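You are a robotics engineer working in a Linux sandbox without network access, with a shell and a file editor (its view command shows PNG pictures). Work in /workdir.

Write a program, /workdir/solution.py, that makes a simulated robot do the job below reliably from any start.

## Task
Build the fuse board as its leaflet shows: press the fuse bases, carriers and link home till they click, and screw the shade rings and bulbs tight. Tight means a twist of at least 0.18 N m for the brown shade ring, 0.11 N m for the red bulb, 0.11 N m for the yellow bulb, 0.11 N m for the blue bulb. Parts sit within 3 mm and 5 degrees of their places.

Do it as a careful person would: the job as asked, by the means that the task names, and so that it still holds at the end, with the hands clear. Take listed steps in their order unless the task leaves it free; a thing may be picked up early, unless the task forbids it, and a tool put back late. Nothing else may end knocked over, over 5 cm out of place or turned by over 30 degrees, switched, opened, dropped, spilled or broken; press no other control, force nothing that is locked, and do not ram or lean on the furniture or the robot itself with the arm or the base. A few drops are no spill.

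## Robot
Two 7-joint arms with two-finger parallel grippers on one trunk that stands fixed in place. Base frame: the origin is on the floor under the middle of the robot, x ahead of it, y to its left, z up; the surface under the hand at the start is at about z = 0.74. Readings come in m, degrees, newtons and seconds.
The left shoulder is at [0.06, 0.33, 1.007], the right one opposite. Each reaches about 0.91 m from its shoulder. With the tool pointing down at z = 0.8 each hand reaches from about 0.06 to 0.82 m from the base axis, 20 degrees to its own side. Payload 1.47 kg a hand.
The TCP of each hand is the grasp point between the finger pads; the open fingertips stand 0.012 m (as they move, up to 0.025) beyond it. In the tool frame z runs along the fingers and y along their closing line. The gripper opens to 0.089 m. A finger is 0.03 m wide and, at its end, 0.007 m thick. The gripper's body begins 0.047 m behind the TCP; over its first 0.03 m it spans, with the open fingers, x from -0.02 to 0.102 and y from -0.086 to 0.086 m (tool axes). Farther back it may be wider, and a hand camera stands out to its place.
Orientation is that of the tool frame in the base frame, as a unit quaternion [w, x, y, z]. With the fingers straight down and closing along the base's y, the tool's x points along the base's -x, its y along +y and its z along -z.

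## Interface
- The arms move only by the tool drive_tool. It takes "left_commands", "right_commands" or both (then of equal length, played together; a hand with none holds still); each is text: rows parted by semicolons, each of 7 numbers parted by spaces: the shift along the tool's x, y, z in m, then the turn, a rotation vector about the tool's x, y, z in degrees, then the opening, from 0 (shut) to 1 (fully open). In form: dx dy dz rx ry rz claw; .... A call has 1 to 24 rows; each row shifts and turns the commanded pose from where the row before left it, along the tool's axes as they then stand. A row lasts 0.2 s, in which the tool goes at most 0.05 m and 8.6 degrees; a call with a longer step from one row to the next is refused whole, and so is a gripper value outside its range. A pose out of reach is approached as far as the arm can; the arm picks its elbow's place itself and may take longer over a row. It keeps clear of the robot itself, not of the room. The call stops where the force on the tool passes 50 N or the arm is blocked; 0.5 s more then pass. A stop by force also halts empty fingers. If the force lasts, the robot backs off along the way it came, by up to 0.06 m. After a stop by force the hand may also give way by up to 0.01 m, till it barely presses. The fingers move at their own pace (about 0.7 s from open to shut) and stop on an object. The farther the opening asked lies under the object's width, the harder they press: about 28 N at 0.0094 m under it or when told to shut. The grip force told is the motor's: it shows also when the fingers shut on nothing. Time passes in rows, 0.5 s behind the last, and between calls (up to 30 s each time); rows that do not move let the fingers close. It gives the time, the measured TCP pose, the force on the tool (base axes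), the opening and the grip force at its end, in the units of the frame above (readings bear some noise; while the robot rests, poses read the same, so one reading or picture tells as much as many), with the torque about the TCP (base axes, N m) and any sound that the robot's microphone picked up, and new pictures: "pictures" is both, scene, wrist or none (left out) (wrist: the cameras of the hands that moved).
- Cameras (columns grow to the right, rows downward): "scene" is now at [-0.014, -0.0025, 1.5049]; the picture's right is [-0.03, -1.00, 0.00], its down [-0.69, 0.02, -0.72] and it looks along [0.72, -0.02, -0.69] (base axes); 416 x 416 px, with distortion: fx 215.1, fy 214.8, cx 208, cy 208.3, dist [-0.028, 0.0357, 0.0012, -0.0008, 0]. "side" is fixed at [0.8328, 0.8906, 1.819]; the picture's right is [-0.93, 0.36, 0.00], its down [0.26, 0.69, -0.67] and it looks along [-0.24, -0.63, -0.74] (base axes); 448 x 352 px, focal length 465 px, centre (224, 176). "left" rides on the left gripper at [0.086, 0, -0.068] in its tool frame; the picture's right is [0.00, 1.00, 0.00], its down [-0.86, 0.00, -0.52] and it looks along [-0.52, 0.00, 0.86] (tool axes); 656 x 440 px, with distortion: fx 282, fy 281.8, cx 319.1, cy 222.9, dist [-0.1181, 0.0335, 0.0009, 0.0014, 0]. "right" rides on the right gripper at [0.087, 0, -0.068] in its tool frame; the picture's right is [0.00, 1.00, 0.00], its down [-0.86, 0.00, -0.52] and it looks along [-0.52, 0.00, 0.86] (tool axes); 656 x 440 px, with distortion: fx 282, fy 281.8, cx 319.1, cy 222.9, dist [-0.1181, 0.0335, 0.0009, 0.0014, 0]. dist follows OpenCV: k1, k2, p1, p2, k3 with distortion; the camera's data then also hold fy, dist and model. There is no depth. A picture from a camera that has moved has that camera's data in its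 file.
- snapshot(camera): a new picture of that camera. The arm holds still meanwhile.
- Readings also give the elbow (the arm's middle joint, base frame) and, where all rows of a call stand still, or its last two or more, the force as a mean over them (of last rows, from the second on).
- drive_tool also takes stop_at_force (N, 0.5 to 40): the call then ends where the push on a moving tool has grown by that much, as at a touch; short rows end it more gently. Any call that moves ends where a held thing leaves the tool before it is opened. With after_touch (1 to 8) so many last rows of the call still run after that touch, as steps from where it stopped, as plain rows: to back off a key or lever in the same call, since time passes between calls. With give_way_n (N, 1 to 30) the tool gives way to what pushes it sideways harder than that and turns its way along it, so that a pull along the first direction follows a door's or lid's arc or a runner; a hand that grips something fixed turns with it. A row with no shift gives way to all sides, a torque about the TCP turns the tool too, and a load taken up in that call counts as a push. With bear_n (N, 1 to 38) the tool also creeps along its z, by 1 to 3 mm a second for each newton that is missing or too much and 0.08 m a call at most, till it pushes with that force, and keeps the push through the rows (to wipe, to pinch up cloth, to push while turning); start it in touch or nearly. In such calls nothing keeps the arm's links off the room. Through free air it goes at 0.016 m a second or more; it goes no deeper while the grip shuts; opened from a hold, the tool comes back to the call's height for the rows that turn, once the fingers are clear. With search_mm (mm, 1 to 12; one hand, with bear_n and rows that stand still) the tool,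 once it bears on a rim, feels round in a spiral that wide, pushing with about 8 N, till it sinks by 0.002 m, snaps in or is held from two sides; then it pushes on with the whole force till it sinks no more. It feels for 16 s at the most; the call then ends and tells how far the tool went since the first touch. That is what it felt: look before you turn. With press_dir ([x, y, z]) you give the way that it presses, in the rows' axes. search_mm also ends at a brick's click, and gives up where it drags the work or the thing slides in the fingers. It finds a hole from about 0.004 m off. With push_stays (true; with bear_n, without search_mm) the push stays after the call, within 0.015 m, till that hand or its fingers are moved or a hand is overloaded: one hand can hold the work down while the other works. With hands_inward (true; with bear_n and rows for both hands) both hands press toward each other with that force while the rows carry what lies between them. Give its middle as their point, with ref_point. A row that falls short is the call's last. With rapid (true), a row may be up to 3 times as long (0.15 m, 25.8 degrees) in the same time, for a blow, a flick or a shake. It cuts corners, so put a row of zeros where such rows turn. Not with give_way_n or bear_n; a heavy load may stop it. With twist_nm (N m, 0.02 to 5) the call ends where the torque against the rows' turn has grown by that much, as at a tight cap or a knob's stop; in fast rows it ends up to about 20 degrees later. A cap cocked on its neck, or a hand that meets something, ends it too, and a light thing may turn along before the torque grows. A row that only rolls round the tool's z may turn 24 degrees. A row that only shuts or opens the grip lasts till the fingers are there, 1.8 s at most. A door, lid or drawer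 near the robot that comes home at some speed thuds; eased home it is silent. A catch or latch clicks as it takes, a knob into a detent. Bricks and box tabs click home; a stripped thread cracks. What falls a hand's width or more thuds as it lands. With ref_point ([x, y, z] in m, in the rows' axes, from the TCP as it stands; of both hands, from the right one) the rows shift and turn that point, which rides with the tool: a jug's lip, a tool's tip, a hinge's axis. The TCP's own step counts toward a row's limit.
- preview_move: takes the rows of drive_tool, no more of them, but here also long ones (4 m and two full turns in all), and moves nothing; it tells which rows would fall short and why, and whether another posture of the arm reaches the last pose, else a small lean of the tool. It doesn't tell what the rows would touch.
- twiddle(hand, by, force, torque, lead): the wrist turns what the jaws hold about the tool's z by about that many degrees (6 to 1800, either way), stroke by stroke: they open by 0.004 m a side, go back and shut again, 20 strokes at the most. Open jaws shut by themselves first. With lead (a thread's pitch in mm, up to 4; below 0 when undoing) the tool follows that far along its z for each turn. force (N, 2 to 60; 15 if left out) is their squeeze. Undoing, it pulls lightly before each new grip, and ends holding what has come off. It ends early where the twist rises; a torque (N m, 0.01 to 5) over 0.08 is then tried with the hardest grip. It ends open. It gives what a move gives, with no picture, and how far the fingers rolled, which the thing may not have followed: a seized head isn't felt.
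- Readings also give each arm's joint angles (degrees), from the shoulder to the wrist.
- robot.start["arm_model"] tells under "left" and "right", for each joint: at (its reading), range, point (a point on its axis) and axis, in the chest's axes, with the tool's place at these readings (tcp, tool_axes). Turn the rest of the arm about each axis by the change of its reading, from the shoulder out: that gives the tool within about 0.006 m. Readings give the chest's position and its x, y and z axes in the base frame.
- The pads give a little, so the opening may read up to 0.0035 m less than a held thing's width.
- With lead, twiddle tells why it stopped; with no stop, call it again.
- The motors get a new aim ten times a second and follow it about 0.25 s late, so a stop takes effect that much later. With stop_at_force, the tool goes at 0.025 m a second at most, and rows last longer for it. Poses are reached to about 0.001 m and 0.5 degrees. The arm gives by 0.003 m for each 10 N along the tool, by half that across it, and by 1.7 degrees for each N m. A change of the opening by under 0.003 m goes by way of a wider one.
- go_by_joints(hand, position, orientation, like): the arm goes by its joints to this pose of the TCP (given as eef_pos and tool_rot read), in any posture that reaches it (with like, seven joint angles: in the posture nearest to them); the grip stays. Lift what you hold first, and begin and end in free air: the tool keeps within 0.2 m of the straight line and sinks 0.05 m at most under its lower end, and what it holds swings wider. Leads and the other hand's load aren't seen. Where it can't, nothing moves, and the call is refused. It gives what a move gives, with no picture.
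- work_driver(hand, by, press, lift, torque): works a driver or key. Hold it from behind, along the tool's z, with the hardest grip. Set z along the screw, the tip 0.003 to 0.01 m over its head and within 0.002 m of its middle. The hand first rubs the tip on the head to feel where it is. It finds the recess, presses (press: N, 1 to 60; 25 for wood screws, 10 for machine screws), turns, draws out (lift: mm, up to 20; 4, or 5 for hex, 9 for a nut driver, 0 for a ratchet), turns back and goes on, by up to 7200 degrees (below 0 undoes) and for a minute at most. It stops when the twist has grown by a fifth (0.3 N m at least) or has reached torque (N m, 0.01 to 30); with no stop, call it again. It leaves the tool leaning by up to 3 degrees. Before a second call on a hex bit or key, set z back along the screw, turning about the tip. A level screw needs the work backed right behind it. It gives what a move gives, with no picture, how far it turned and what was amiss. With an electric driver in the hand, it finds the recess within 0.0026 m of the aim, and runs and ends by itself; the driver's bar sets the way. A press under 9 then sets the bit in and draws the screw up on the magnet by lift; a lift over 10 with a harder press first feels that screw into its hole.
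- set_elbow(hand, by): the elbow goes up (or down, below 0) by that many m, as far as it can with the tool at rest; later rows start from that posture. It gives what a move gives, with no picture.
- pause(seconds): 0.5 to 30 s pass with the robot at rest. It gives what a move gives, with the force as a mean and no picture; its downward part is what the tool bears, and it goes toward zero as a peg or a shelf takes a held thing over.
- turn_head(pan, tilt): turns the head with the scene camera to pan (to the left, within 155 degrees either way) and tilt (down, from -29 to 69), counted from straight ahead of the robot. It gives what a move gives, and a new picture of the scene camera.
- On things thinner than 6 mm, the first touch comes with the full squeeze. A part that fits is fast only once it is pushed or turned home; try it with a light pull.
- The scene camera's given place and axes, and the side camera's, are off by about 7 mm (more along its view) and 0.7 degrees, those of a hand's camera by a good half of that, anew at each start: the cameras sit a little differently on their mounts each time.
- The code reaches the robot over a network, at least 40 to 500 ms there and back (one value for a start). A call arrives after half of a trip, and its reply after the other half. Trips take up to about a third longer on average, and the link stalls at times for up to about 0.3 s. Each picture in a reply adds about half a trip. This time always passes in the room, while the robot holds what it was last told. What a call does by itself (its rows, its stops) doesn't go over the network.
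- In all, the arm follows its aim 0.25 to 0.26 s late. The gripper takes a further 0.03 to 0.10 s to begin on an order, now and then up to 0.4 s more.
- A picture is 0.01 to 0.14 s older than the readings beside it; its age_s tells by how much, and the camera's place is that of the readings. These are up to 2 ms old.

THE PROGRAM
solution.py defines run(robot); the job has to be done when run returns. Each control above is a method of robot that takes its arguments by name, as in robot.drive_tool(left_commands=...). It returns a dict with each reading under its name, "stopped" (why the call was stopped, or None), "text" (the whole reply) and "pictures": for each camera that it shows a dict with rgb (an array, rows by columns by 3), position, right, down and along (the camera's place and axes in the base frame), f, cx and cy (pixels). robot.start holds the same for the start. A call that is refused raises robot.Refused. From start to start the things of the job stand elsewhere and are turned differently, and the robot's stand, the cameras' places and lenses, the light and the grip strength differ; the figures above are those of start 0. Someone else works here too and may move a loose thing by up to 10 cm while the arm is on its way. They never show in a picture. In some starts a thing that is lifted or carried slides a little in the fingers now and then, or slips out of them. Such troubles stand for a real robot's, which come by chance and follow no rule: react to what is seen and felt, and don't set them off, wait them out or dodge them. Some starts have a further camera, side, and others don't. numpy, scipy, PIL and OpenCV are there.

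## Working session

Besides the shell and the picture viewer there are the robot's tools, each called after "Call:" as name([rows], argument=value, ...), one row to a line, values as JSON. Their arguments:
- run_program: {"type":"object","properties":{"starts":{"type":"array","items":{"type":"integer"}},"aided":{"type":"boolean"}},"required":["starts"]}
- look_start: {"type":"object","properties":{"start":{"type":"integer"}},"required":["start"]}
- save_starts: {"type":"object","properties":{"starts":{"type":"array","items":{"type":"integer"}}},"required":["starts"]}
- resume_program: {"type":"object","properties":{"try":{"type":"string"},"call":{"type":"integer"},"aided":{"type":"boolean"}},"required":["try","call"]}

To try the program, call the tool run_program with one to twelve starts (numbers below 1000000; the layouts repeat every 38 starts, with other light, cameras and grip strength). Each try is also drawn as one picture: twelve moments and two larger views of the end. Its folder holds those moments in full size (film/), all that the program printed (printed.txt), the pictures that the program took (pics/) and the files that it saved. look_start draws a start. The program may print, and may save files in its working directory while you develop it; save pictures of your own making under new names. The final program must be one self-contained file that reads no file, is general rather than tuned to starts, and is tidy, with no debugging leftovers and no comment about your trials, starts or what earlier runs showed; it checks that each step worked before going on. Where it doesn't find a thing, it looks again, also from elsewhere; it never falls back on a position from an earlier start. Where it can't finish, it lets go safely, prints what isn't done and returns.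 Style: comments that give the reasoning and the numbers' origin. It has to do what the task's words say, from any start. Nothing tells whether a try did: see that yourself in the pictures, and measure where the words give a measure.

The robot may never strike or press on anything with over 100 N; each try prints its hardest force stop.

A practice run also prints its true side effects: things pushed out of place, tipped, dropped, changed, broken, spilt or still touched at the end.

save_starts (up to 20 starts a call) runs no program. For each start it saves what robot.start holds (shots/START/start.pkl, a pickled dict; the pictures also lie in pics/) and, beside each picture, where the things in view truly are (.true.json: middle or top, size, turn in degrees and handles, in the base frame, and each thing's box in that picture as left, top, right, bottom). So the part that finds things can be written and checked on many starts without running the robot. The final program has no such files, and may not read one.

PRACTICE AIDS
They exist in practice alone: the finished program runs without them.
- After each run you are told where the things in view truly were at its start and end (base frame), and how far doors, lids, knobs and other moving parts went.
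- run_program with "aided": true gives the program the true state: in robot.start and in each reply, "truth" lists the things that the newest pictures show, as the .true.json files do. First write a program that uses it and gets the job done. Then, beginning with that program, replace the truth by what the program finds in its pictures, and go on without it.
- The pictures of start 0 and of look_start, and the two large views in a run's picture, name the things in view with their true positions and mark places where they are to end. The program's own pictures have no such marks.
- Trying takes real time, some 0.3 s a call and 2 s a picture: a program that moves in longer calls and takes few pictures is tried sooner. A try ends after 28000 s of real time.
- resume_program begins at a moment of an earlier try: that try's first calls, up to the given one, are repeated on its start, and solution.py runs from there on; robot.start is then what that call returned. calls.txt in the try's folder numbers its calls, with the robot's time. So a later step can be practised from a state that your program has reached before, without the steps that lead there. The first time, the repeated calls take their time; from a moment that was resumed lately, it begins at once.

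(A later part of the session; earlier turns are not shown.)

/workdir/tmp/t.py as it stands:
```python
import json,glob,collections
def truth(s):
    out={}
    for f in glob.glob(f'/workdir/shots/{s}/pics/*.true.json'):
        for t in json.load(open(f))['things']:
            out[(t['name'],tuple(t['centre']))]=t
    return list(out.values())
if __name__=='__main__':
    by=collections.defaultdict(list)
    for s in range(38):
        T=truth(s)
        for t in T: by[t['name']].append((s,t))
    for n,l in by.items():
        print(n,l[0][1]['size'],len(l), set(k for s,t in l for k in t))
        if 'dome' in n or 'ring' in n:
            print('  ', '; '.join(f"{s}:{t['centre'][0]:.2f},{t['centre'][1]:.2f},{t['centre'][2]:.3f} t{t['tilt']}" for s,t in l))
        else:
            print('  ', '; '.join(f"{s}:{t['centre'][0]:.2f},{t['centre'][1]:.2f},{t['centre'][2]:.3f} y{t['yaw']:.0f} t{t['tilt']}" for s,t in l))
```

```bash
cd /workdir; cat src/m3_terrain.py src/m6_motion.py src/m7_plan.py
```

```text
class Terrain:
    """The height of everything on the bench, on a 1 mm grid in the board's frame. Whatever lies
    below that height counts as solid, which suits a hand that always comes from above."""
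    LOW, SIZE = np.array([-560, -640]), (1000, 1400)

    def __init__(self, board, parts=()):
        self.to_board = inv(board)
        ahead = np.arange(self.SIZE[0])[:, None] + self.LOW[0] - LEAFLET_FOOT
        heights = np.full(self.SIZE, TABLE_TOP, np.float32) + np.float32(LEAFLET_SLOPE * np.maximum(ahead, 0))
        self.surfaces = np.full(self.SIZE, UNKNOWN, np.uint8)
        for box, surface in BENCH:
            (x0, y0), (x1, y1) = np.maximum(np.reshape(box[:4], (2, 2)).T - self.LOW, 0).astype(int)
            heights[x0:x1, y0:y1] = np.maximum(heights[x0:x1, y0:y1], box[5])
            self.surfaces[x0:x1, y0:y1] = surface
        discs = [((LAMP_ROW, y), *step) for y in COLUMNS.values() for step in HOLDER_STEPS]
        for centre, radius, top in discs + [(hole, 15, MAT_TOP + 3) for hole in RACK_HOLES]:
            for plan, value in ((heights, top), (self.surfaces, UNKNOWN)):
                cv2.circle(plan, np.round(centre - self.LOW)[::-1].astype(int), round(radius), value, -1)
        for part in parts:
            index, z = self.cells(moved(part.pose, part.kind.shape.skin))
            np.maximum.at(heights, index, z + 0.5)
        discs = {gap: cv2.getStructuringElement(cv2.MORPH_ELLIPSE, (2 * gap + 1,) * 2) for gap in (2, 7)}
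        self.heights = {gap: cv2.dilate(heights, disc) for gap, disc in discs.items()}
        self.heights.update({0: heights, -2: cv2.erode(heights, discs[2])})

    def cells(self, points):
        points = moved(self.to_board, points)
        index = np.clip(points[..., :2] - self.LOW, 0, np.array(self.SIZE) - 1).astype(int)
        return (index[..., 0], index[..., 1]), points[..., 2]

    def above(self, points, gap):
        """Each point's height over all that stands within `gap` (-2, 0, 2 or 7 mm) of it sideways."""
        index, z = self.cells(points)
        return np.minimum(z - self.heights[gap][index], self.off_shelf(points) - gap)

    def off_shelf(self, points):
        return (moved(self.to_board, points)[..., :2] - (SHELF_END, SHELF_FACE)).max(-1)

    def arm_room(self, housings):
        """Room left for the arm's housings, which are high up, so that only shelf and leaflets matter."""
        radii = np.array(HOUSINGS)[:, 4]
        return np.minimum(self.off_shelf(housings) - radii, self.above(housings, 7) - 2 * radii).min(-1)

    def finger_room(self, tools, opening, gap=2):
        """Room left (mm, below 0 where it is too tight) for fingers that work close to things."""
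        return self.above(moved(tools, finger_points(opening)), gap).min(-1) - 1.2

    def palm_room(self, tools):
        return self.above(moved(tools, PALM), 7).min(-1) - 6

    def travel_room(self, tools, points):
        """The same for points that ride on the tool while the arm travels."""
        return self.above(moved(tools, points), 7).min(-1) - 10


# ---------------------------------------------------------------- moving an arm

PARKED = 146, 33, -157, 100, 11, 112  # the hand high up in front of its shoulder, clear of the other arm's work


class Arm:
    """One arm with its hand and camera: readings, straight moves, and checked travel by the joints."""

    def __init__(self, job, name):
        self.job, self.name, self.mount = job, name, CAMERA
        self.chain = Chain(job.reading['arm_model'][name], np.array(job.reading['chest position']))
        self.opening = self.gap  # the gap last asked for
        self.aim = None  # the pose last asked for, while the arm is known to follow it
        self.shunned = []  # tool poses at which something went wrong
        self.part, self.grip = None, None  # what it holds, and how: a GRIP array of one
        self.missed = False  # whether that part has missed its place since it was picked

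    def read(self, key):
        return np.array(self.job.reading[f'{self.name}_{key}'], float)

    @property
    def pose(self):
        pose = shift(1000 * self.read('eef_pos'))
        pose[:3, :3] = Rotation.from_quat(np.roll(self.read('tool_rot'), -1)).as_matrix()
        return pose

    @property
    def gap(self):
        return 1000 * float(self.read('finger_gap'))

    @property
    def joints(self):
        return self.read('joint angles')

    @property
    def hold(self):
        """The tool's pose in the frame of the part that it holds."""
        return self.grip['tool'][0]

    @property
    def commanded(self):
        """Every move ends some 0.4 mm off at random. Counting rows from the aim keeps that from adding up."""
        return self.pose if self.aim is None else self.aim

    def order(self, name, **arguments):
        """A call that moves the arm, and after which what it holds has to be still there."""
        reply = self.job.call(name, **arguments)
        self.aim = None
        if self.part and ('left the tool' in (reply['stopped'] or '') or self.gap < self.grip['width'][0] - 4.5):
            part, self.part = self.part, None
            part.pose, part.doubtful = self.pose @ inv(self.hold), True
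            raise Trouble(f'the {part.kind.name} slipped out of the fingers')
        return reply

    def drive(self, poses, step=25.0, **options):
        """Runs straight from pose to pose, in rows of at most `step` mm and 8 degrees. True if it was stopped."""
        rows = []
        for start, end in zip([self.commanded, *poses], poses):
            way, angles = origin(end) - origin(start), turn_of(inv(start) @ end)
            shares = np.linspace(0, 1, int(max(length(way) / step, length(angles) / 8)) + 2)[:, None]
            path = shift(shares * way) @ start @ turn(shares * angles)
            steps = inv(path[:-1]) @ path[1:]
            rows += [' '.join(f'{value:.6f}' for value in (*origin(row) / 1000, *turn_of(row), min(self.opening / 89, 1))) for row in steps]
        for first in range(0, len(rows), 24):
            if self.order('drive_tool', **{f'{self.name}_commands': ';'.join(rows[first:first + 24])}, **options)['stopped']:
                return True
        if 'bear_n' not in options and length(origin(self.pose) - origin(poses[-1])) < 6:
            self.aim = poses[-1]
        return False

    def slide(self, target, step=25.0, **options):
        return self.drive([target], step, **options)

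    def press(self, force, rows, **options):
        """Bears straight down with a force, for some rows."""
        self.drive([self.commanded] * rows, bear_n=force, press_dir=(-self.pose[2, :3]).tolist(), **options)

    def set_gap(self, opening):
        known, self.opening = self.aim, max(opening, 0)
        self.slide(self.commanded)
        self.aim = known

    def back_off(self):
        self.slide(self.commanded @ shift(-BACK * Z), 12)

    def let_go(self):
        self.part = None
        self.set_gap(self.grip['width'][0] + SPARE)
        self.back_off()

    def put_away(self):
        """The last resort with a part in the hand: straight down till it touches, and open."""
        self.part.doubtful = True
        self.slide(shift(-150 * Z) @ self.pose, 3, stop_at_force=4)
        self.let_go()

    def load_points(self):
        """Points on the hand and on what it holds, in the tool frame."""
        points = [finger_points(self.gap), PALM]
        return np.vstack(points + ([moved(inv(self.hold), self.part.kind.shape.sparse)] if self.part else []))

    def bodies(self, joints):
        """Middles of balls, about 60 mm in radius, that cover the arm and its hand."""
        tools, housings = self.chain.forward(joints)
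        return np.concatenate([housings, moved(tools, np.outer((-40, -110, -180), Z))], -2)

    def postures(self, tools, terrain):
        """Joint angles and strain for tool poses; the strain is inf where the arm's links would touch."""
        joints, strain = self.chain.solve(tools)
        fine = np.isfinite(strain)
        bodies, parked = self.bodies(joints[fine]), self.job.other(self).bodies(np.r_[PARKED, 0])
        apart = length(bodies[:, :, None] - parked).min((1, 2))
        strain[fine] += np.where((terrain.arm_room(bodies[:, :-3]) > 0) & (apart > 160), 0, np.inf)
        for tool in self.shunned:
            strain += 2 * ((length(origin(tools - tool)) < 12) & (np.einsum('nij,ij->n', tools[:, :3, :3], tool[:3, :3]) > 2.9))
        return joints, strain

    def leg_is_clear(self, start, end, terrain, points):
        count = int(abs(end - start).max() / 6 + abs(end - start)[:4].max()) + 3
        tools, housings = self.chain.forward(np.linspace(start, end, count))
        other = self.job.other(self)
        apart = length(np.concatenate([moved(tools, points[::8]), housings], 1)[:, :, None] - other.bodies(other.joints)).min((1, 2))
        rooms = np.array([terrain.travel_room(tools, points), terrain.arm_room(housings), apart - 125])
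        return np.all(rooms.min(1) >= np.minimum(rooms[:, [0, -1]].min(1) - 1, 0))  # or no tighter than at its ends

    def travel(self, target, joints, terrain):
        """Goes by the joints, as low as it safely can, so that a part that slips does not fall far.
        Pitching the whole arm up about the shoulder lifts the hand even at the end of its reach."""
        def lifts(tool):
            axis = unit(np.cross(origin(tool) - self.chain.shoulder, Z))
            postures, strain = self.postures(turn_about(self.chain.shoulder, axis, angles) @ tool, terrain)
            return [(0, [])] + [(angles[i], [postures[i]]) for i in np.flatnonzero(np.isfinite(strain))]

        angles, points = np.array([1, 3, 6, 10, 16, 25, 40]), self.load_points()
        ways = sorted(itertools.product(lifts(self.pose), lifts(target)), key=lambda way: way[0][0] + way[1][0])
        for middle, ((_, first), (_, last)) in itertools.product(([], [np.r_[PARKED, joints[6]]]), ways):
            route = [self.joints, *first, *middle, *last, joints]
            if all(self.leg_is_clear(a, b, terrain, points) for a, b in zip(route, route[1:])):
                for posture in route[1:-1]:
                    self.leg(posture)
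                return self.leg(joints, target)
        self.shunned.append(target)
        raise Trouble(f'no clear way for the {self.name} arm')

    def go(self, target, terrain):
        """A short way is a straight move; a longer one goes by the joints."""
        change = inv(self.pose) @ target
        if length(origin(change)) < 25 and length(turn_of(change)) < 20:
            return self.slide(target)
        joints, strain = self.postures(target[None], terrain)
        if np.isinf(strain[0]):
            raise Trouble(f'out of the {self.name} arm\'s reach')
        self.travel(target, joints[0], terrain)

    def leg(self, joints, target=None, splits=3):
        """One move by the joints. The robot refuses a swing that dips or strays far, so that goes in halves."""
        tools = self.chain.forward(np.linspace(self.joints, joints, 9))[0]
        way, target = origin(tools), tools[-1] if target is None else target
        stray = length(way - np.linspace(way[0], way[-1], 9)).max()
        if not splits or (stray < 120 and way[:, 2].min() > way[[0, -1], 2].min() - 30):
            try:
                reply = self.order('go_by_joints', hand=self.name, position=(origin(target) / 1000).tolist(),
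                                   orientation=quaternion(target), like=joints.tolist())
                if not reply['stopped'] and length(origin(self.pose) - origin(target)) < 8:
                    self.aim = target
                    return
                splits = 0
            except self.job.robot.Refused:
                pass
            if not splits:
                self.shunned.append(target)
                raise Trouble(f'the {self.name} arm did not get through')
        self.leg((self.joints + joints) / 2, splits=splits - 1)
        self.leg(joints, target, splits - 1)

    def tuck(self):
        """Parks the arm from any first posture. The hand stays high while the upper arm is nearly upright."""
        first = self.joints[0]
        for posture in ((first, 0, 15 - first, 100, 0, 80), (PARKED[0], 12, -140, 100, 0, 85), PARKED):
            self.leg(np.r_[posture, self.joints[6]])

    def picture(self):
        self.job.call('pause', seconds=0.5)  # a picture is up to 0.14 s old, so the arm has to be at rest
        return View(self.job.call('snapshot', camera=self.name)['pictures'][self.name], self)

    def look(self, spot, offset, terrain, wrist=None):
        """A picture of a spot from about `offset` away, with the last joint near `wrist` if that is given.
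        The spot comes 12 degrees off the camera's axis, on the side that the fingers leave free."""
        homeward = unit((self.chain.shoulder - spot - offset) * (1, 1, 0))
        pulls, rolls = grid(np.arange(0, 241, 30), np.arange(0, 360, 15)).T
        eyes = spot + offset + pulls[:, None] * homeward
        sight = unit(spot - eyes)
        aimed = turn(unit(np.cross(Z, sight + 1e-4 * X)), np.degrees(np.arccos(sight[:, 2])))
        tools = shift(eyes) @ aimed @ turn(Z, rolls) @ turn(X, -12) @ inv(self.mount)
        joints, cost = self.postures(tools, terrain)
        cost += pulls / 30 + abs(joints - self.joints)[:, :6].max(1) / 60
        cost += abs(joints[:, 6] - (self.joints[6] if wrist is None else wrist)) / 60
        cost[terrain.travel_room(tools, self.load_points()) < 10] = np.inf
        best = np.argmin(cost)
        if np.isinf(cost[best]):
            raise Trouble('no place to look from')
        self.travel(tools[best], joints[best], terrain)
        return self.picture()

    def park(self, terrain):
        joints = np.r_[PARKED, self.joints[6]]
        if abs(joints - self.joints).max() > 15:
            self.travel(self.chain.forward(joints)[0], joints, terrain)

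# ---------------------------------------------------------------- planning grips and routes

BACK = 50.0  # the empty hand comes in and leaves along its fingers, from this far
SPARE = 7.0  # the least that the hand opens beyond a part's width
SET_DOWN = 4.0  # its cost, on a scale where a slant of 35 degrees or a pad a quarter bare costs 1
GRIP = np.dtype([('tool', float, (4, 4)), ('width', float), ('cost', float)])


def grips_on(shape, axis, box):
    """The ways to close the pads on two opposite faces of a box, as the tool's pose in the part's frame."""
    low, high = box[0::2], box[1::2]
    width, frame = abs(axis) @ (high - low), shift((low + high) / 2)
    ahead = X if axis[2] else -Z
    frame[:3, :3] = np.column_stack([np.cross(axis, ahead), axis, ahead])
    face = low + (high - low) * grid(*[[0.5] if along else np.arange(0.04, 1, 0.083) for along in axis])
    area, end = np.prod(high - low) / width, tip(width)
    proud = shape.skin[abs((shape.skin - origin(frame)) @ axis) > width / 2 + 0.8][::5]
    reach = 35 if axis[2] and len(proud) else 15  # a plate's rim is only pinched to get the part out of a corner
    found = []
    for angle, side in grid(np.arange(-180, 180, 10), (-9, 0, 9) if shape.round else np.arange(-reach, reach + 1, 5)):
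        tools = frame @ turn(Y, angle) @ shift(side * X + np.outer(np.arange(-12, 14, 1.0) - end, Z))
        x, _, z = np.moveaxis(moved(inv(tools), face), -1, 0)
        on_pad = (abs(x) < PAD_HALF_WIDTH - 1) & (z < end - 1) & (z > end - PAD_LENGTH)
        cover = np.minimum(on_pad.mean(1) * max(area / 300, 1), 1)  # 300 mm2 hold as well as the whole pad
        lever = length((on_pad @ face / np.maximum(on_pad.sum(1), 1)[:, None])[:, :2])
        cover[(on_pad * (end - z)).max(1) < 5.5] = 0
        x, _, z = np.moveaxis(moved(inv(tools), proud), -1, 0)
        in_the_way = ((abs(x) < PAD_HALF_WIDTH + 2) & (z < end + 1.7)).any(1) | (moved(inv(tools), shape.hull)[..., 2] < -40).any(1)
        usable = np.flatnonzero((cover > (0.55 if shape.round else 0.35 if reach < 20 else 0.1)) & ~in_the_way & (lever < reach))
        if len(usable):  # from the shallowest grip that holds to the shallowest that covers most
            for i in np.unique(np.linspace(usable[0], usable[np.argmax(cover[usable])], 3).round().astype(int) if reach < 20 else usable[-1]):
                found.append((tools[i], width, 4 * (1 - cover[i]) + lever[i] / 8 + abs(side) / 45 + (width > 80) + (reach > 20)))
    return np.array(found, GRIP)


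def grip_costs(arms, kind, grips, pose, rise, terrain):
    """The cost of each grip on a part at `pose`, by arm, grip and symmetry; inf where the hand cannot get
    there, come in along its fingers, and raise the part by `rise`."""
    tools = (pose @ kind.symmetry @ grips['tool'][:, None]).reshape(-1, 4, 4)
    slant, width = 180 - lean(tools), np.repeat(grips['width'], len(kind.symmetry))
    opening, back = np.minimum(width + SPARE, FULL_GAP), shift(-BACK * Z)
    at = np.flatnonzero(slant < 67)
    for room in (lambda: terrain.finger_room(tools[at], width[at]), lambda: terrain.finger_room(tools[at], opening[at]),
                 lambda: terrain.palm_room(tools[at]), lambda: terrain.palm_room(tools[at] @ back),
                 lambda: terrain.finger_room(tools[at] @ back, opening[at])):
        at = at[room() > 0]
    costs = np.full((len(arms), len(tools)), np.inf)
    if len(at):
        cramped = np.clip(1 - terrain.finger_room(tools[at], opening[at], 7) / 2, 0, 1.5)
        ends = np.concatenate([tools[at], tools[at] @ back, shift(rise * Z) @ tools[at]])
        for arm, cost in zip(arms, costs):
            joints, strain = (np.array(np.split(values, 3)) for values in arm.postures(ends, terrain))
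            smooth = np.ptp(joints, axis=0).max(1) < 45
            cost[at] = np.where(smooth, (slant[at] / 35) ** 2 + cramped + 1.5 * strain.max(0), np.inf)
    return costs.reshape(len(arms), len(grips), -1)


def home_costs(arms, kind, grips, home, terrain):
    """The same for fitting the part. A thread is started with the grip that brought the part, so that
    grip has to be free to turn on clockwise by three steps of the symmetry, 45 degrees."""
    costs = grip_costs(arms, kind, grips, shift(kind.thread * Z) @ home, kind.entry - kind.thread + 15, terrain)
    return np.max([np.roll(costs, steps, -1) for steps in range(4 if kind.thread else 1)], 0)


def free_poses(kind, stances, terrain):
    """Poses in which the part can be set down: on clear, level spots in front of and between the arms."""
    heights, board = terrain.heights[0], inv(terrain.to_board)
    spots = grid(np.arange(-310, 120, 10), np.arange(-380, 381, 10), (TABLE_TOP, MAT_TOP))
    points = moved(board, spots)
    clear = np.zeros(len(spots))
    for level in (TABLE_TOP, MAT_TOP):
        room = cv2.distanceTransform(np.uint8(heights == level), cv2.DIST_L2, 5)
        clear += room[terrain.cells(points)[0]] * (spots[:, 2] == level)
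    worth = np.minimum(clear, 80) - 1000 * (clear < length(kind.shape.hull[:, :2]).max() + 12)
    chosen = {np.argmax(worth - 0.2 * length(points[:, :2] - (430, y))) for y in (-150, 0, 150)}
    poses = [board @ perch for perch in kind.perches]
    for stance, spot in itertools.product(stances, sorted(chosen)):
        yaws = [0] if kind.shape.round and lean(stance) < 1 else np.arange(0, 360, 30)
        height = -moved(stance, kind.shape.hull)[:, 2].min()
        poses += list(shift(points[spot] + height * Z) @ turn(Z, yaws) @ stance)
    return np.array(poses)


class Move:
    """One pick and place; `target` is the part's pose at a home, or one to set it down in."""

    def __init__(self, arm, part, approach, grip, target, home, cost):
        self.arm, self.part, self.approach, self.grip = arm, part, approach, grip
        self.target, self.home, self.cost = target, home, cost


def pick_costs(arms, part, terrain):
    """The costs of picking a part, and the turns of it that they refer to. A lying carrier that is
    pinched by the plate's upper rim rolls into line with the pads, so those may come at it askew."""
    kind, grips = part.kind, part.kind.grips
    turns, extras = [np.eye(4)], [grips['cost']]
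    if kind.stage == 1 and lean(part.pose) > 80:
        side = np.sign(part.pose[2, 0])
        rim = side * kind.shape.boxes[0, 1], 0, kind.shape.boxes[0, 4:].mean()
        for angle in (14, 28):
            turns.append(turn_about(rim, Y, side * angle))
            extras.append(np.where(grips['width'] < 9, grips['cost'] + angle / 28, np.inf))
    costs = [grip_costs(arms, kind, grips, part.pose @ askew, 30, terrain) + extra[:, None] for askew, extra in zip(turns, extras)]
    return np.concatenate(costs, -1), np.concatenate([askew @ kind.symmetry for askew in turns])


def plan_move(arms, part, board, home, terrain, limit=np.inf):
    """The first move of the cheapest way to a home (or, with no home, to anywhere free), by up to three
    set-downs; None if there is none under the limit. A part in a hand starts with that grip."""
    kind, grips = part.kind, part.kind.grips
    holding = np.array([arm.part is part for arm in arms])
    if holding.any():
        grips = np.r_[arms[holding.argmax()].grip, grips]
        picks, turns = np.full((len(arms), len(grips), 1), np.inf), kind.symmetry
        picks[holding, 0] = 0
    else:
        picks, turns = pick_costs(arms, part, terrain)
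    first = picks.min(-1)
    if np.isinf(first).all():
        return None
    last = first + np.inf if home is None else home_costs(arms, kind, grips, board @ home, terrain).min(-1)
    targets, totals = [None if home is None else board @ home], (first + last)[None]
    if min(totals.min(), limit) > SET_DOWN:
        as_it_is = [shift(-origin(part.pose)) @ part.pose] * (home is None)
        stops = free_poses(kind, [*kind.stances, *as_it_is], terrain)
        costs = np.array([grip_costs(arms, kind, grips, stop, 30, terrain).min(-1) for stop in stops])
        rest = lean(stops) / 30 if home is None else (costs + last + grips['cost']).min((1, 2))
        for _ in range(2):
            onward = (costs + rest[:, None, None]).min(0) + grips['cost'] + SET_DOWN
            rest = np.minimum(rest, (costs + onward).min((1, 2)))
        rest += SET_DOWN + length(origin(stops) - origin(part.pose)) / 500
        targets, totals = targets + list(stops), np.concatenate([totals, first + costs + rest[:, None, None]])
    if not totals.min() < limit:
        return None
    target, arm, index = np.unravel_index(totals.argmin(), totals.shape)
    approach = turns[picks[arm, index].argmin()] @ grips['tool'][index]
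    return Move(arms[arm], part, approach, grips[[index]], targets[target], None if target else home, totals.min())


def plan_strokes(arms, part, terrain):
    """An arm, and tool poses 7.5 degrees apart, for a clockwise stroke on a ring or bulb. Where the arm is
    too short for an upright tool, the tool leans, and the part touches the pads near their low corner.
    That corner has to clear the dome under a ring, and lies 10 mm under the middle of a bulb's glass."""
    width, corner = part.kind.grips['width'][0], -3.4 if part.kind.stage == 3 else GLOBE[2] - 10
    best = np.inf, None, None
    for arm, slant in itertools.product(arms, (0, 8, -8, 15, -15, 22, -22, 28, -28)):
        touch = 9 * np.sign(slant) * X + tip(width) * Z
        tool = shift((corner + 6 * np.sin(np.radians(abs(slant)))) * Z) @ turn(Y, 180 - slant) @ shift(-touch)
        poses = shift(origin(part.pose)) @ turn(Z, -7.5 * np.arange(72)) @ tool
        joints, strain = arm.postures(poses, terrain)
        strain += arm.postures(poses @ shift(-BACK * Z), terrain)[1] / 2
        strain[(terrain.finger_room(poses, width + 12) < 0) | (terrain.palm_room(poses) < 0)] = np.inf
        for first, count in itertools.product(range(48), (7, 10, 13, 17, 21)):
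            cost = strain[first:first + count].max() + abs(slant) / 25 + 25 / count
            if cost < best[0] and abs(np.diff(joints[first:first + count], axis=0)).max() < 25:
                best = cost, arm, poses[first:first + count]
    if best[1] is None:
        raise Trouble(f'no room to turn the {part.kind.name}')
    return best[1:]
```

```bash
cd /workdir; cat src/x_debug.py mk.sh; cat tmp/resume.txt; cat tmp/ld.py
```

```text
import time, pickle, traceback
np.set_printoptions(suppress=True, precision=2, linewidth=200)
LOG = []
def fmt(v):
    if isinstance(v, (float, np.floating)): return f'{v:.2f}'
    if isinstance(v, tuple): return '(' + ' '.join(map(fmt, v)) + ')'
    return str(v)
def note(self, *values):
    LOG.append(f"{self.ncalls} " + ' '.join(map(fmt, values)))
    open('notes.txt', 'a').write(LOG[-1] + '\n')
Job.note, Job.ncalls = note, 0
_call = Job.call
def call(self, name, **kw):
    try:
        reply = _call(self, name, **kw)
    except self.robot.Refused as e:
        self.note('REFUSED', name, str(e)[:200]); raise
    self.ncalls += 1
    open('replies.txt', 'a').write(f"{self.ncalls} {name} { {k: v for k, v in kw.items() if 'commands' not in k and k not in ('position', 'orientation', 'like')} } " + ' | '.join(l for l in reply['text'].split('\n') if not l.startswith(('left_', 'right_', 'chest', 'head ')))[:400] + '\n')
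    if reply['stopped'] and 'stop_at_force' not in kw and 'twist_nm' not in kw: self.note('STOP', name, reply['stopped'])
    for w in ('thud', 'crack'):
        if w in reply['text']: self.note('HEARD', w)
    return reply
Job.call = call
def dump(self, name):
    pickle.dump(dict(board=self.board, mounts=[a.mount for a in self.arms], colours=[getattr(a, 'table_colour', None) for a in self.arms], n=self.ncalls,
        parts=[(p.kind.name, p.pose, p.quality, None if p.home is None else [h is p.home for h in p.kind.homes].index(True), p.fast, p.doubtful) for p in self.parts]), open(name, 'wb'))
_advance = Job.advance
def advance(self, *a):
    if not any(arm.part for arm in self.arms): dump(self, f'state{self.ncalls}.pk')
    return _advance(self, *a)
Job.advance = advance
_print = print
def print(*a):
    open('notes.txt', 'a').write('PRINT ' + ' '.join(map(str, a)) + '\n')
def restore(job, run, n, start):
    D = pickle.load(open(f'/workdir/runs/{run}_start{start}/state{n}.pk', 'rb')); K = {k.name: k for k in job.kinds}
    job.board, job.ncalls = D['board'], D['n']
    for a, m, c in zip(job.arms, D['mounts'], D['colours']): a.mount, a.table_colour = m, c
    for name, pose, q, h, fast, *more in D['parts']:
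        job.parts.append(Part(K[name], pose, q)); job.parts[-1].fast = fast; job.parts[-1].doubtful = any(more)
        if h is not None: job.parts[-1].home = K[name].homes[h]
    job.calibrate = lambda: []
    first = job.survey
    def skip(*a, **k): job.survey = first
    job.survey = skip
def run(robot):
    if 'arm_model' not in robot.start:
        r, s, n = open('/workdir/tmp/resume.txt').read().split()
        now = robot.start; robot.start = pickle.load(open(f'/workdir/shots/{s}/start.pkl', 'rb'))
        job = Job(robot); job.reading = now
        for a in job.arms: a.opening = a.gap
        restore(job, r, n, s)
    else:
        job = Job(robot)
    try:
        job.build(); job.withdraw()
    except Exception:
        print(traceback.format_exc()[-900:])
    import resource
    for p in (print, _print): p('fast', sum(p.fast for p in job.parts), 'calls', job.ncalls, 'cpu', round(time.process_time()), 'MB', resource.getrusage(0).ru_maxrss // 1000, 'troubles', sum('Trying again' in l for l in open('notes.txt')))
_picture = Arm.picture
def picture(self):
    v = _picture(self); self.job.last_view = v
    v.n = self.job.ncalls; v.truth = self.job.truth
    pickle.dump(dict(hand=self.name, tool=v.tool, gap=v.gap, mount=self.mount, truth=self.job.truth, board=self.job.board,
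        held=self.part and (self.part.kind.name, self.hold), parts=[(p.kind.name, p.pose, p.home is not None) for p in self.job.parts], colour=getattr(self, 'table_colour', None),
        pic=dict(png=cv2.imencode('.png', v.rgb)[1], f=v.focal[0], fy=v.focal[1], cx=v.centre[0], cy=v.centre[1], dist=v.distortion)), open(f'v{v.n}.pk', 'wb'))
    return v
Arm.picture = picture
_call2 = Job.call
def call2(self, name, **kw):
    reply = _call2(self, name, **kw); self.truth = reply.get('truth'); return reply
Job.call = call2
_drive = Arm.drive
def drive(self, poses, *a, **k):
    p0 = self.pose; r = _drive(self, poses, *a, **k)
    open('replies.txt', 'a').write(f"      way {origin(poses[-1]) - origin(p0)} n {len(poses)} err {origin(self.pose) - origin(poses[-1])} {turn_of(self.pose @ inv(poses[-1]))} F {self.read('wrist_force')} T {self.read('torque')} gap {self.gap:.1f}\n")
    return r
Arm.drive = drive
#!/bin/bash
# usage: mk.sh main-part   -> tmp/lib.py (modules) and solution.py (modules + main part)
cd /workdir; cat src/m*.py > tmp/lib.py; cat tmp/lib.py $@ > solution.py
017 3 184
import pickle,time,sys,types
np.set_printoptions(suppress=True,precision=2,linewidth=170)
def load_views(f):
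    D=pickle.load(open(f,'rb')); arms={h:types.SimpleNamespace(name=h,mount=m) for h,m in D['mounts'].items()}; V=[]
    for d in D['views']:
        a=arms[d['hand']]; a.pose=d['tool']; a.gap=d['gap']; p=dict(d['pic']); p['rgb']=cv2.imdecode(p['png'],1); V.append(View(p,a))
    return D['board'],V
def mosaic(ims,nc,f='tmp/a.png',w=None):
    ims=[np.ascontiguousarray(i[...,::-1]) for i in ims]
    if w: ims=[cv2.resize(i,(w,w*i.shape[0]//i.shape[1]),interpolation=cv2.INTER_AREA) for i in ims]
    while len(ims)%nc: ims.append(ims[0]*0)
    cv2.imwrite(f,np.vstack([np.hstack(ims[i:i+nc]) for i in range(0,len(ims),nc)]))
PAL=np.array([[60,60,60],[255,255,255],[120,0,160],[150,150,200],[255,0,0],[255,220,0],[0,80,255],[0,110,60],[150,120,70]],np.uint8)
sys.path.insert(0,'/workdir/tmp')
from t import truth
def match_truth(part,T):
    c=[t for t in T if t['name'].endswith(part.kind.name)]
    t=min(c,key=lambda t:length(1000*np.array(t['centre'])-origin(part.pose)))
    return origin(part.pose)-1000*np.array(t['centre']), lean(part.pose), t['tilt']
def crop(v,shape,pose,half=55,z=3,labels=False,draw=True):
    c=np.round(v.project(origin(pose))).astype(int); src=PAL[v.labels] if labels else v.rgb
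    M=np.float32([[z,0,z*(half-c[0])+(z-1)/2],[0,z,z*(half-c[1])+(z-1)/2]]); im=cv2.warpAffine(src,M,(2*half*z,2*half*z),flags=cv2.INTER_NEAREST if labels else cv2.INTER_CUBIC)
    if draw:
        e=carried(pose,shape.outline(moved(inv(pose),origin(v.camera)[None])[0])); sl,off,st=v.match(e,2)
        for p,o,k in zip(v.project(e[:,:3]),off,st):
            q=M@np.r_[p,1]; cv2.circle(im,(int(round(q[0])),int(round(q[1]))),1,(0,255,0) if abs(o)<0.8 and k>4 else (255,0,255),-1)
    return im
def kind_of(t,K):
    return next(k for k in K if t['name'].endswith(k.name))
def true_pose(t): return shift(1000*np.array(t['centre']))@turn(Z,t['yaw'])
def load_v(run,n):
    import glob
    d=pickle.load(open(glob.glob(f'/workdir/runs/{run}*/v{n}.pk')[0],'rb'))
    a=types.SimpleNamespace(name=d['hand'],mount=d['mount'],pose=d['tool'],gap=d['gap'],table_colour=d['colour']); p=dict(d['pic']); p['rgb']=cv2.imdecode(p['png'],1)
    v=View(p,a); v.d=d; return v
def zoom(v,shape,pose,half=110,z=2,radius=2,labels=False):
    c=np.round(v.project(origin(pose))).astype(int); src=PAL[v.labels] if labels else v.rgb
    M=np.float32([[z,0,z*(half-c[0])+(z-1)/2],[0,z,z*(half*.7-c[1])+(z-1)/2]]); im=cv2.warpAffine(src,M,(int(2*half*z),int(1.4*half*z)),flags=cv2.INTER_NEAREST if labels else cv2.INTER_CUBIC)
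    e=carried(pose,shape.outline(moved(inv(pose),origin(v.camera)[None])[0])); e=e[v.sees(e[:,:3])]
    if len(e):
        sl,off,st=v.match(e,radius)
        for p,o,k in zip(v.project(e[:,:3]),off,st):
            q=M@np.r_[p,1]; cv2.circle(im,(int(round(q[0])),int(round(q[1]))),1,(0,255,0) if abs(o)<0.8 and k>4 else (255,0,255),-1)
    return im
```

```bash
cd /workdir; cat src/m4_view.py
```

```text
# ---------------------------------------------------------------- pictures

def sample(image, pixels, mode=cv2.INTER_LINEAR):
    """The image's values at an array of pixel places of any shape."""
    flat = pixels.reshape(-1, 2).astype(np.float32)
    table = np.resize(flat, (len(flat) // 1000 + 1, 1000, 2))
    values = cv2.remap(image, table, None, mode, borderMode=cv2.BORDER_REPLICATE)
    return values.reshape((-1,) + image.shape[2:])[:len(flat)].reshape(pixels.shape[:-1] + image.shape[2:])


def hull_of(pixels):
    return cv2.convexHull(np.round(np.clip(pixels, -3000, 3000)).astype(np.int32))


class View:
    """A picture with its camera. A hand camera's place is the tool's reading times the arm's mount."""

    def __init__(self, picture, arm=None):
        self.rgb, self.arm = picture['rgb'], arm
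        self.focal = np.array([picture['f'], picture.get('fy', picture['f'])])
        self.centre = np.array([picture['cx'], picture['cy']])
        self.distortion = np.array(picture.get('dist', np.zeros(5)), float)
        self.hidden = np.zeros(self.rgb.shape[:2], np.uint8)
        if arm is None:
            self.fixed = shift(1000 * np.array(picture['position']))
            self.fixed[:3, :3] = np.column_stack([picture['right'], picture['down'], picture['along']])
        else:
            self.tool, self.gap = arm.pose, arm.gap
            self.hide_hand()

    @property
    def camera(self):
        return self.fixed if self.arm is None else self.tool @ self.arm.mount

    def hide_hand(self):
        """Masks the hand. What lies between the pads is hidden only by the links and the body above them."""
        inner, end = self.gap / 2, tip(self.gap)
        boxes = [(-16, 16, inner - 8, inner + 22, end - 58, end - 38), (-10, 10, inner, inner + 50, end - 80, end - 48),
                 (-20, 37, 0, 55, -60, -46),
                 (-16, 16, inner - 0.3, inner + 8, end - 39, end + 0.5), (-10, 10, inner, inner + 14, end - 45, end - 10)]
        self.hidden[:3] = self.hidden[-3:] = self.hidden[:, :3] = self.hidden[:, -3:] = 1
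        for (index, box), side in itertools.product(enumerate(boxes), (1, -1)):
            points = grid(*[np.linspace(box[i], box[i + 1], 4) for i in (0, 2, 4)]) * (1, side, 1)
            mask = np.zeros_like(self.hidden)
            cv2.fillConvexPoly(mask, hull_of(self.project(moved(self.tool, points))), 2 if index > 2 else 1)
            self.hidden |= mask
        self.hidden = cv2.dilate(self.hidden & 1, np.ones((5, 5), np.uint8)) | cv2.dilate(self.hidden & 2, np.ones((5, 5), np.uint8))

    def project(self, points):
        camera = self.camera
        local = (points - origin(camera)) @ camera[:3, :3]
        flat = local[..., :2] / np.maximum(local[..., 2:], 1)
        k1, k2, p1, p2, _ = self.distortion
        r2 = np.minimum(dot(flat, flat), 4)[..., None]
        skew = (flat @ (p2, p1))[..., None]
        return (flat * (1 + k1 * r2 + k2 * r2 ** 2 + 2 * skew) + r2 * (p2, p1)) * self.focal + self.centre

    def sees(self, points):
        hidden = sample(self.hidden, self.project(points), cv2.INTER_NEAREST)
        between = self.arm is not None and abs((points - origin(self.tool)) @ self.tool[:3, 1]) < self.gap / 2 + 0.7
        return (hidden == 0) | (hidden == 2) & between

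    def backdrop(self, bench):
        """For each pixel, the surface of the bare bench that it would show, and that surface's height."""
        rows, columns = self.hidden.shape
        lens = np.array([[self.focal[0], 0, self.centre[0]], [0, self.focal[1], self.centre[1]], [0, 0, 1]])
        pixels = grid(np.arange(0.5, rows, 2), np.arange(0.5, columns, 2))[:, None, ::-1]
        flat = cv2.undistortPointsIter(pixels, lens, self.distortion, None, None, (cv2.TERM_CRITERIA_COUNT, 12, 0))
        camera = bench.to_board @ self.camera
        rays = np.c_[flat[:, 0], np.ones(len(flat))] @ camera[:3, :3].T
        slopes = np.float32(rays[:, 1::-1] / np.maximum(-rays[:, 2:], 0.01)).reshape(rows // 2, columns // 2, 2)
        surface, height = np.zeros(slopes.shape[:2], np.uint8), np.zeros(slopes.shape[:2], np.int8)
        for z in range(int(TABLE_TOP), 48, 3):  # from the bottom up, so that the highest hit stays
            cells = slopes * np.float32(camera[2, 3] - z) + np.float32(camera[1::-1, 3] - bench.LOW[::-1] - 0.5)
            hit = cv2.remap(bench.heights[0], cells, None, cv2.INTER_NEAREST, borderValue=TABLE_TOP) >= z - 1
            surface[hit], height[hit] = cv2.remap(bench.surfaces, cells, None, cv2.INTER_NEAREST)[hit], z
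        surface[cv2.morphologyEx(surface, cv2.MORPH_GRADIENT, np.ones((3, 3), np.uint8)) > 0] = UNKNOWN
        return (cv2.resize(plan, (columns, rows), interpolation=cv2.INTER_NEAREST) for plan in (surface, height))

    def classify(self, bench):
        """Sorts the pixels by colour. Ratios of the channels do not change with shading, and taking them
        against the table's removes the camera's cast; the limits lie midway between the measured classes."""
        surface, self.floor = self.backdrop(bench)
        surface[self.hidden > 0] = UNKNOWN
        red, green, blue = np.moveaxis(np.log(cv2.GaussianBlur(self.rgb, (0, 0), 0.8) + np.float32(8)), -1, 0)
        colour = np.dstack([red - green, blue - green, green])
        as_table = (colour - (surface == MAT)[..., None] * np.float32(MAT_COLOUR))[::4, ::4]
        known = np.isin(surface, (TABLE, MAT))[::4, ::4]
        if known.sum() > 300:
            self.arm.table_colour = np.median(as_table[known], 0)
        local = np.zeros_like(as_table) + self.arm.table_colour
        for limit in (0.8, 0.3):  # the light is uneven, so follow the bare surface over some 30 pixels
            weight = np.float32(known & np.all(abs(as_table - local) < (0.06, 0.05, limit), 2))[..., None]
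            local += cv2.GaussianBlur(weight * (as_table - local), (0, 0), 7) / (cv2.GaussianBlur(weight, (0, 0), 7)[..., None] + 0.02)
        warm, cold, bright = np.moveaxis(colour - cv2.resize(local, surface.shape[::-1]), -1, 0)
        white = cold - warm
        rules = [(self.hidden > 0, UNSURE), (warm > 0.6, RED), ((cold < -0.45) & (warm < 0.25), YELLOW), (cold > 0.3, BLUE),
                 (warm < -0.25, BARE), ((warm > 0.25) & (cold < -0.15), BARE), (bright < -0.95, DARK),
                 ((white < -0.1) & np.isin(surface, (BOARD, WOOD)), BARE), (bright < -0.55, GREY), (white < -0.13, UNSURE),
                 ((surface == MAT) | (white > 0.05), LIGHT), ((surface == TABLE) & (bright > 0.18), LIGHT),
                 ((surface == TABLE) & (white < 0.03) & (bright > -0.2), BEIGE)]
        self.labels = np.select(*zip(*rules), UNSURE).astype(np.uint8)
        self.plain = (surface != UNKNOWN) & ((surface != BOARD) | (self.floor == 0))  # where nothing but a part has a part's colour

    def render(self, shape, pose):
        """A picture of the shape's colours, 0 where it is not."""
        points = moved(pose, shape.skin)
        depth = length(points - origin(self.camera))
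        size = int(1.5 * self.focal[0] / depth.min()) + 1
        order = np.argsort(-depth)
        pixels = self.project(points[order])[:, None] + grid(range(size), range(size)) + 1 - size / 2
        x, y = np.clip(pixels, 0, np.array(self.hidden.shape[::-1]) - 1).astype(int).T
        picture = np.zeros_like(self.hidden)
        picture[y.T, x.T] = shape.skin_colours[order, None]
        return picture

    def edge_support(self, poses, edges):
        """For each of many poses, how far the picture has edges (of the right direction) near the shape's."""
        dy, dx = np.gradient(cv2.GaussianBlur(np.float32(self.rgb), (0, 0), 0.8), axis=(0, 1))
        tensor = cv2.GaussianBlur(np.dstack([dot(dx, dx), dot(dx, dy), dot(dy, dy)]), (0, 0), 1.2)
        support = []
        for batch in np.array_split(poses, len(poses) // 500 + 1):
            points = moved(batch, edges[:, :3])
            pixels, seen = self.project(points), self.sees(points)
            x, y = np.moveaxis(unit(self.project(moved(batch, edges[:, :3] + edges[:, 3:6])) - pixels), -1, 0)
            xx, xy, yy = np.moveaxis(sample(tensor, pixels), -1, 0)
            across = (xx - yy) * (y * y - x * x) - 4 * xy * x * y  # squared slope across the edge, less that along it
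            support.append(np.sum(seen * across / (xx + yy + 30), 1) / (seen.sum(1) + 15))
        return np.concatenate(support)

    def match(self, edges, radius, lines=False):
        """Looks across each edge point, `radius` pixels either way, for the strongest step in colour (or
        bright line). Returns how its pixel moves with the point, how far off it lies, and its strength."""
        points, pixels = edges[:, :3], self.project(edges[:, :3])
        slopes = (self.project(points[:, None] + 0.1 * np.eye(3)) - pixels[:, None]) / 0.1
        along = unit(np.sum(edges[:, 3:6, None] * slopes, 1))
        across = along[:, ::-1] * (-1, 1)
        steps = np.arange(-radius - 2, radius + 2.1, 0.5)
        places = pixels[:, None] + steps[:, None] * across[:, None]
        strips = places + np.array([-1, 0, 1])[:, None, None, None] * along[:, None]
        profile = sample(self.rgb, strips).mean(0)
        profile = (profile[:, :-2] + 2 * profile[:, 1:-1] + profile[:, 2:]) / 4
        if lines:
            grey = profile[..., 1:].mean(2)
            strength = np.maximum(grey[:, 3:-3] - np.maximum(grey[:, :-6], grey[:, 6:]), 0)
        else:
            strength = length(profile[:, 4:-2] - profile[:, 2:-4])
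        steps = steps[4:-4]
        peaks = (strength[:, 1:-1] >= strength[:, :-2]) & (strength[:, 1:-1] > strength[:, 2:])
        best = np.argmax(peaks * strength[:, 1:-1] * np.exp(-(steps[1:-1] / radius) ** 2), 1)
        rows = np.arange(len(edges))
        a, b, c = (strength[rows, best + i] for i in range(3))
        offset = steps[best + 1] + 0.25 * np.clip((a - c) / np.minimum(a - 2 * b + c, -1e-6), -2, 2)
        return np.sum(slopes * across[:, None], 2), offset, b * peaks[rows, best]


def solve_robustly(rows, offsets, scale, prior, back):
    """Least squares that discounts outliers beyond `scale` pixels. `prior` holds the inverse spreads
    of the unknowns, and `back` the step that would lead to their expected values."""
    step = np.zeros(rows.shape[1])
    for softness in (4, 2, 1, 1):
        weights = 1 / (1 + ((offsets - rows @ step) / (scale * softness)) ** 2)
        normal = (rows.T * weights) @ rows + np.diag(prior ** 2)
        step = np.linalg.solve(normal, (rows.T * weights) @ offsets + prior ** 2 * back)
    return step, offsets - rows @ step


def spot_board(view, centre, reach, cell):
    """Slides a colour sketch of the board over the picture, redrawn as if seen from above at the
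    board's height. Returns how well it matches (up to 1) and the board's pose."""
    def spread(half_x, half_y):
        xs, ys = np.arange(-half_x, half_x + 1, cell), np.arange(-half_y, half_y + 1, cell)
        return grid(xs, ys, [0]).reshape(len(xs), len(ys), 3)

    ground, patch = spread(135 + reach, 200 + reach) + centre, spread(135, 200)
    rgb = np.log(sample(view.rgb, view.project(ground)) + np.float32(8))
    tint = (rgb[..., [0, 2]] - rgb[..., [1]]) * view.sees(ground)[..., None]
    best = -1, None
    for yaw in np.arange(-24, 25, 2):
        x, y, _ = np.moveaxis(moved(turn(Z, -yaw), patch), -1, 0)
        sketch = np.where(((abs(x) < 100) & (abs(y) < 155))[..., None], (0.55, -0.5), (-0.45, -0.15))
        for column, tab in zip(COLUMNS.values(), ((1.3, 0), (0.15, -1.4), (-0.6, 0.6))):
            sketch[(abs(x - TAB_ROW) < 6) & (abs(y - column) < 14)] = tab
            sketch[np.hypot(x - LAMP_ROW, y - column) < 24] = 0.2, -0.1
        scores = cv2.matchTemplate(tint.astype(np.float32), sketch.astype(np.float32), cv2.TM_CCOEFF_NORMED)
        at = np.unravel_index(scores.argmax(), scores.shape)
        if scores[at] > best[0]:
            best = scores[at], shift(ground[at] - patch[0, 0]) @ turn(Z, yaw)
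    return best


PRINTED_LINES = np.vstack([rectangle((FUSE_ROW, y, 0), *half, 8) for y, half in
                           zip(COLUMNS.values(), ((42.7, 19.75), (34.65, 16.26), (27.67, 13.14)))])
BOARD_EDGES = np.vstack([rectangle((0, 0, 0), 100, 155, 10)] +
                        [rectangle((TAB_ROW, y, 0), 6.2, 14.2, 5) for y in COLUMNS.values()])


def fit_board(views, board, radii, terrain, arms=()):
    """Fits the board's pose, and the camera mounts of the given arms, to the board's print and rim.
    Returns the pose and the share of the edge points that then lie within 0.7 pixels."""
    for radius in radii:
        rows, offsets, tried = [], [], 0
        for view, (edges, lines) in itertools.product(views, ((PRINTED_LINES, True), (BOARD_EDGES, False))):
            edges = carried(board, edges)
            edges = edges[view.sees(edges[:, :3]) & in_sight(view, edges[:, :3], terrain)]
            if len(edges) < 5:
                continue
            slopes, offset, strength = view.match(edges, radius, lines)
            row = np.zeros((len(edges), 4 + 6 * len(arms)))
            row[:, :3], row[:, 3] = slopes, np.radians(np.cross(edges[:, :3] - origin(board), slopes)[:, 2])
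            if view.arm in arms:
                at, camera = 4 + 6 * arms.index(view.arm), view.camera
                row[:, at:at + 3] = -slopes @ camera[:3, :3]
                row[:, at + 3:at + 6] = -np.radians(np.cross(edges[:, :3] - origin(camera), slopes) @ camera[:3, :3])
            rows.append(row[strength > 5])
            offsets.append(offset[strength > 5])
            tried += len(edges)
        if tried < 40:
            return board, 0.0
        prior = np.array([0.1, 0.1, 0.5 if arms else 1e3, 1] + [0.5, 0.5, 0.5, 2, 2, 2] * len(arms))
        step, rest = solve_robustly(np.vstack(rows), np.concatenate(offsets), max(radius / 6, 0.35), prior, 0)
        board = shift(step[:3]) @ board @ turn(Z, step[3])
        for arm, change in zip(arms, step[4:].reshape(-1, 6)):
            arm.mount = arm.mount @ shift(change[:3]) @ turn(change[3:])
    return board, np.sum(abs(rest) < 0.7) / tried


def carried(pose, edges):
    return np.hstack([moved(pose, edges[:, :3]), edges[:, 3:6] @ pose[:3, :3].T])


def in_sight(view, points, terrain):
    """Which points have nothing of the terrain between them and the camera."""
    rays = points[:, None] + unit(origin(view.camera) - points)[:, None] * np.arange(4, 130, 4)[:, None]
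    return terrain.above(rays, 0).min(1) > -1
```

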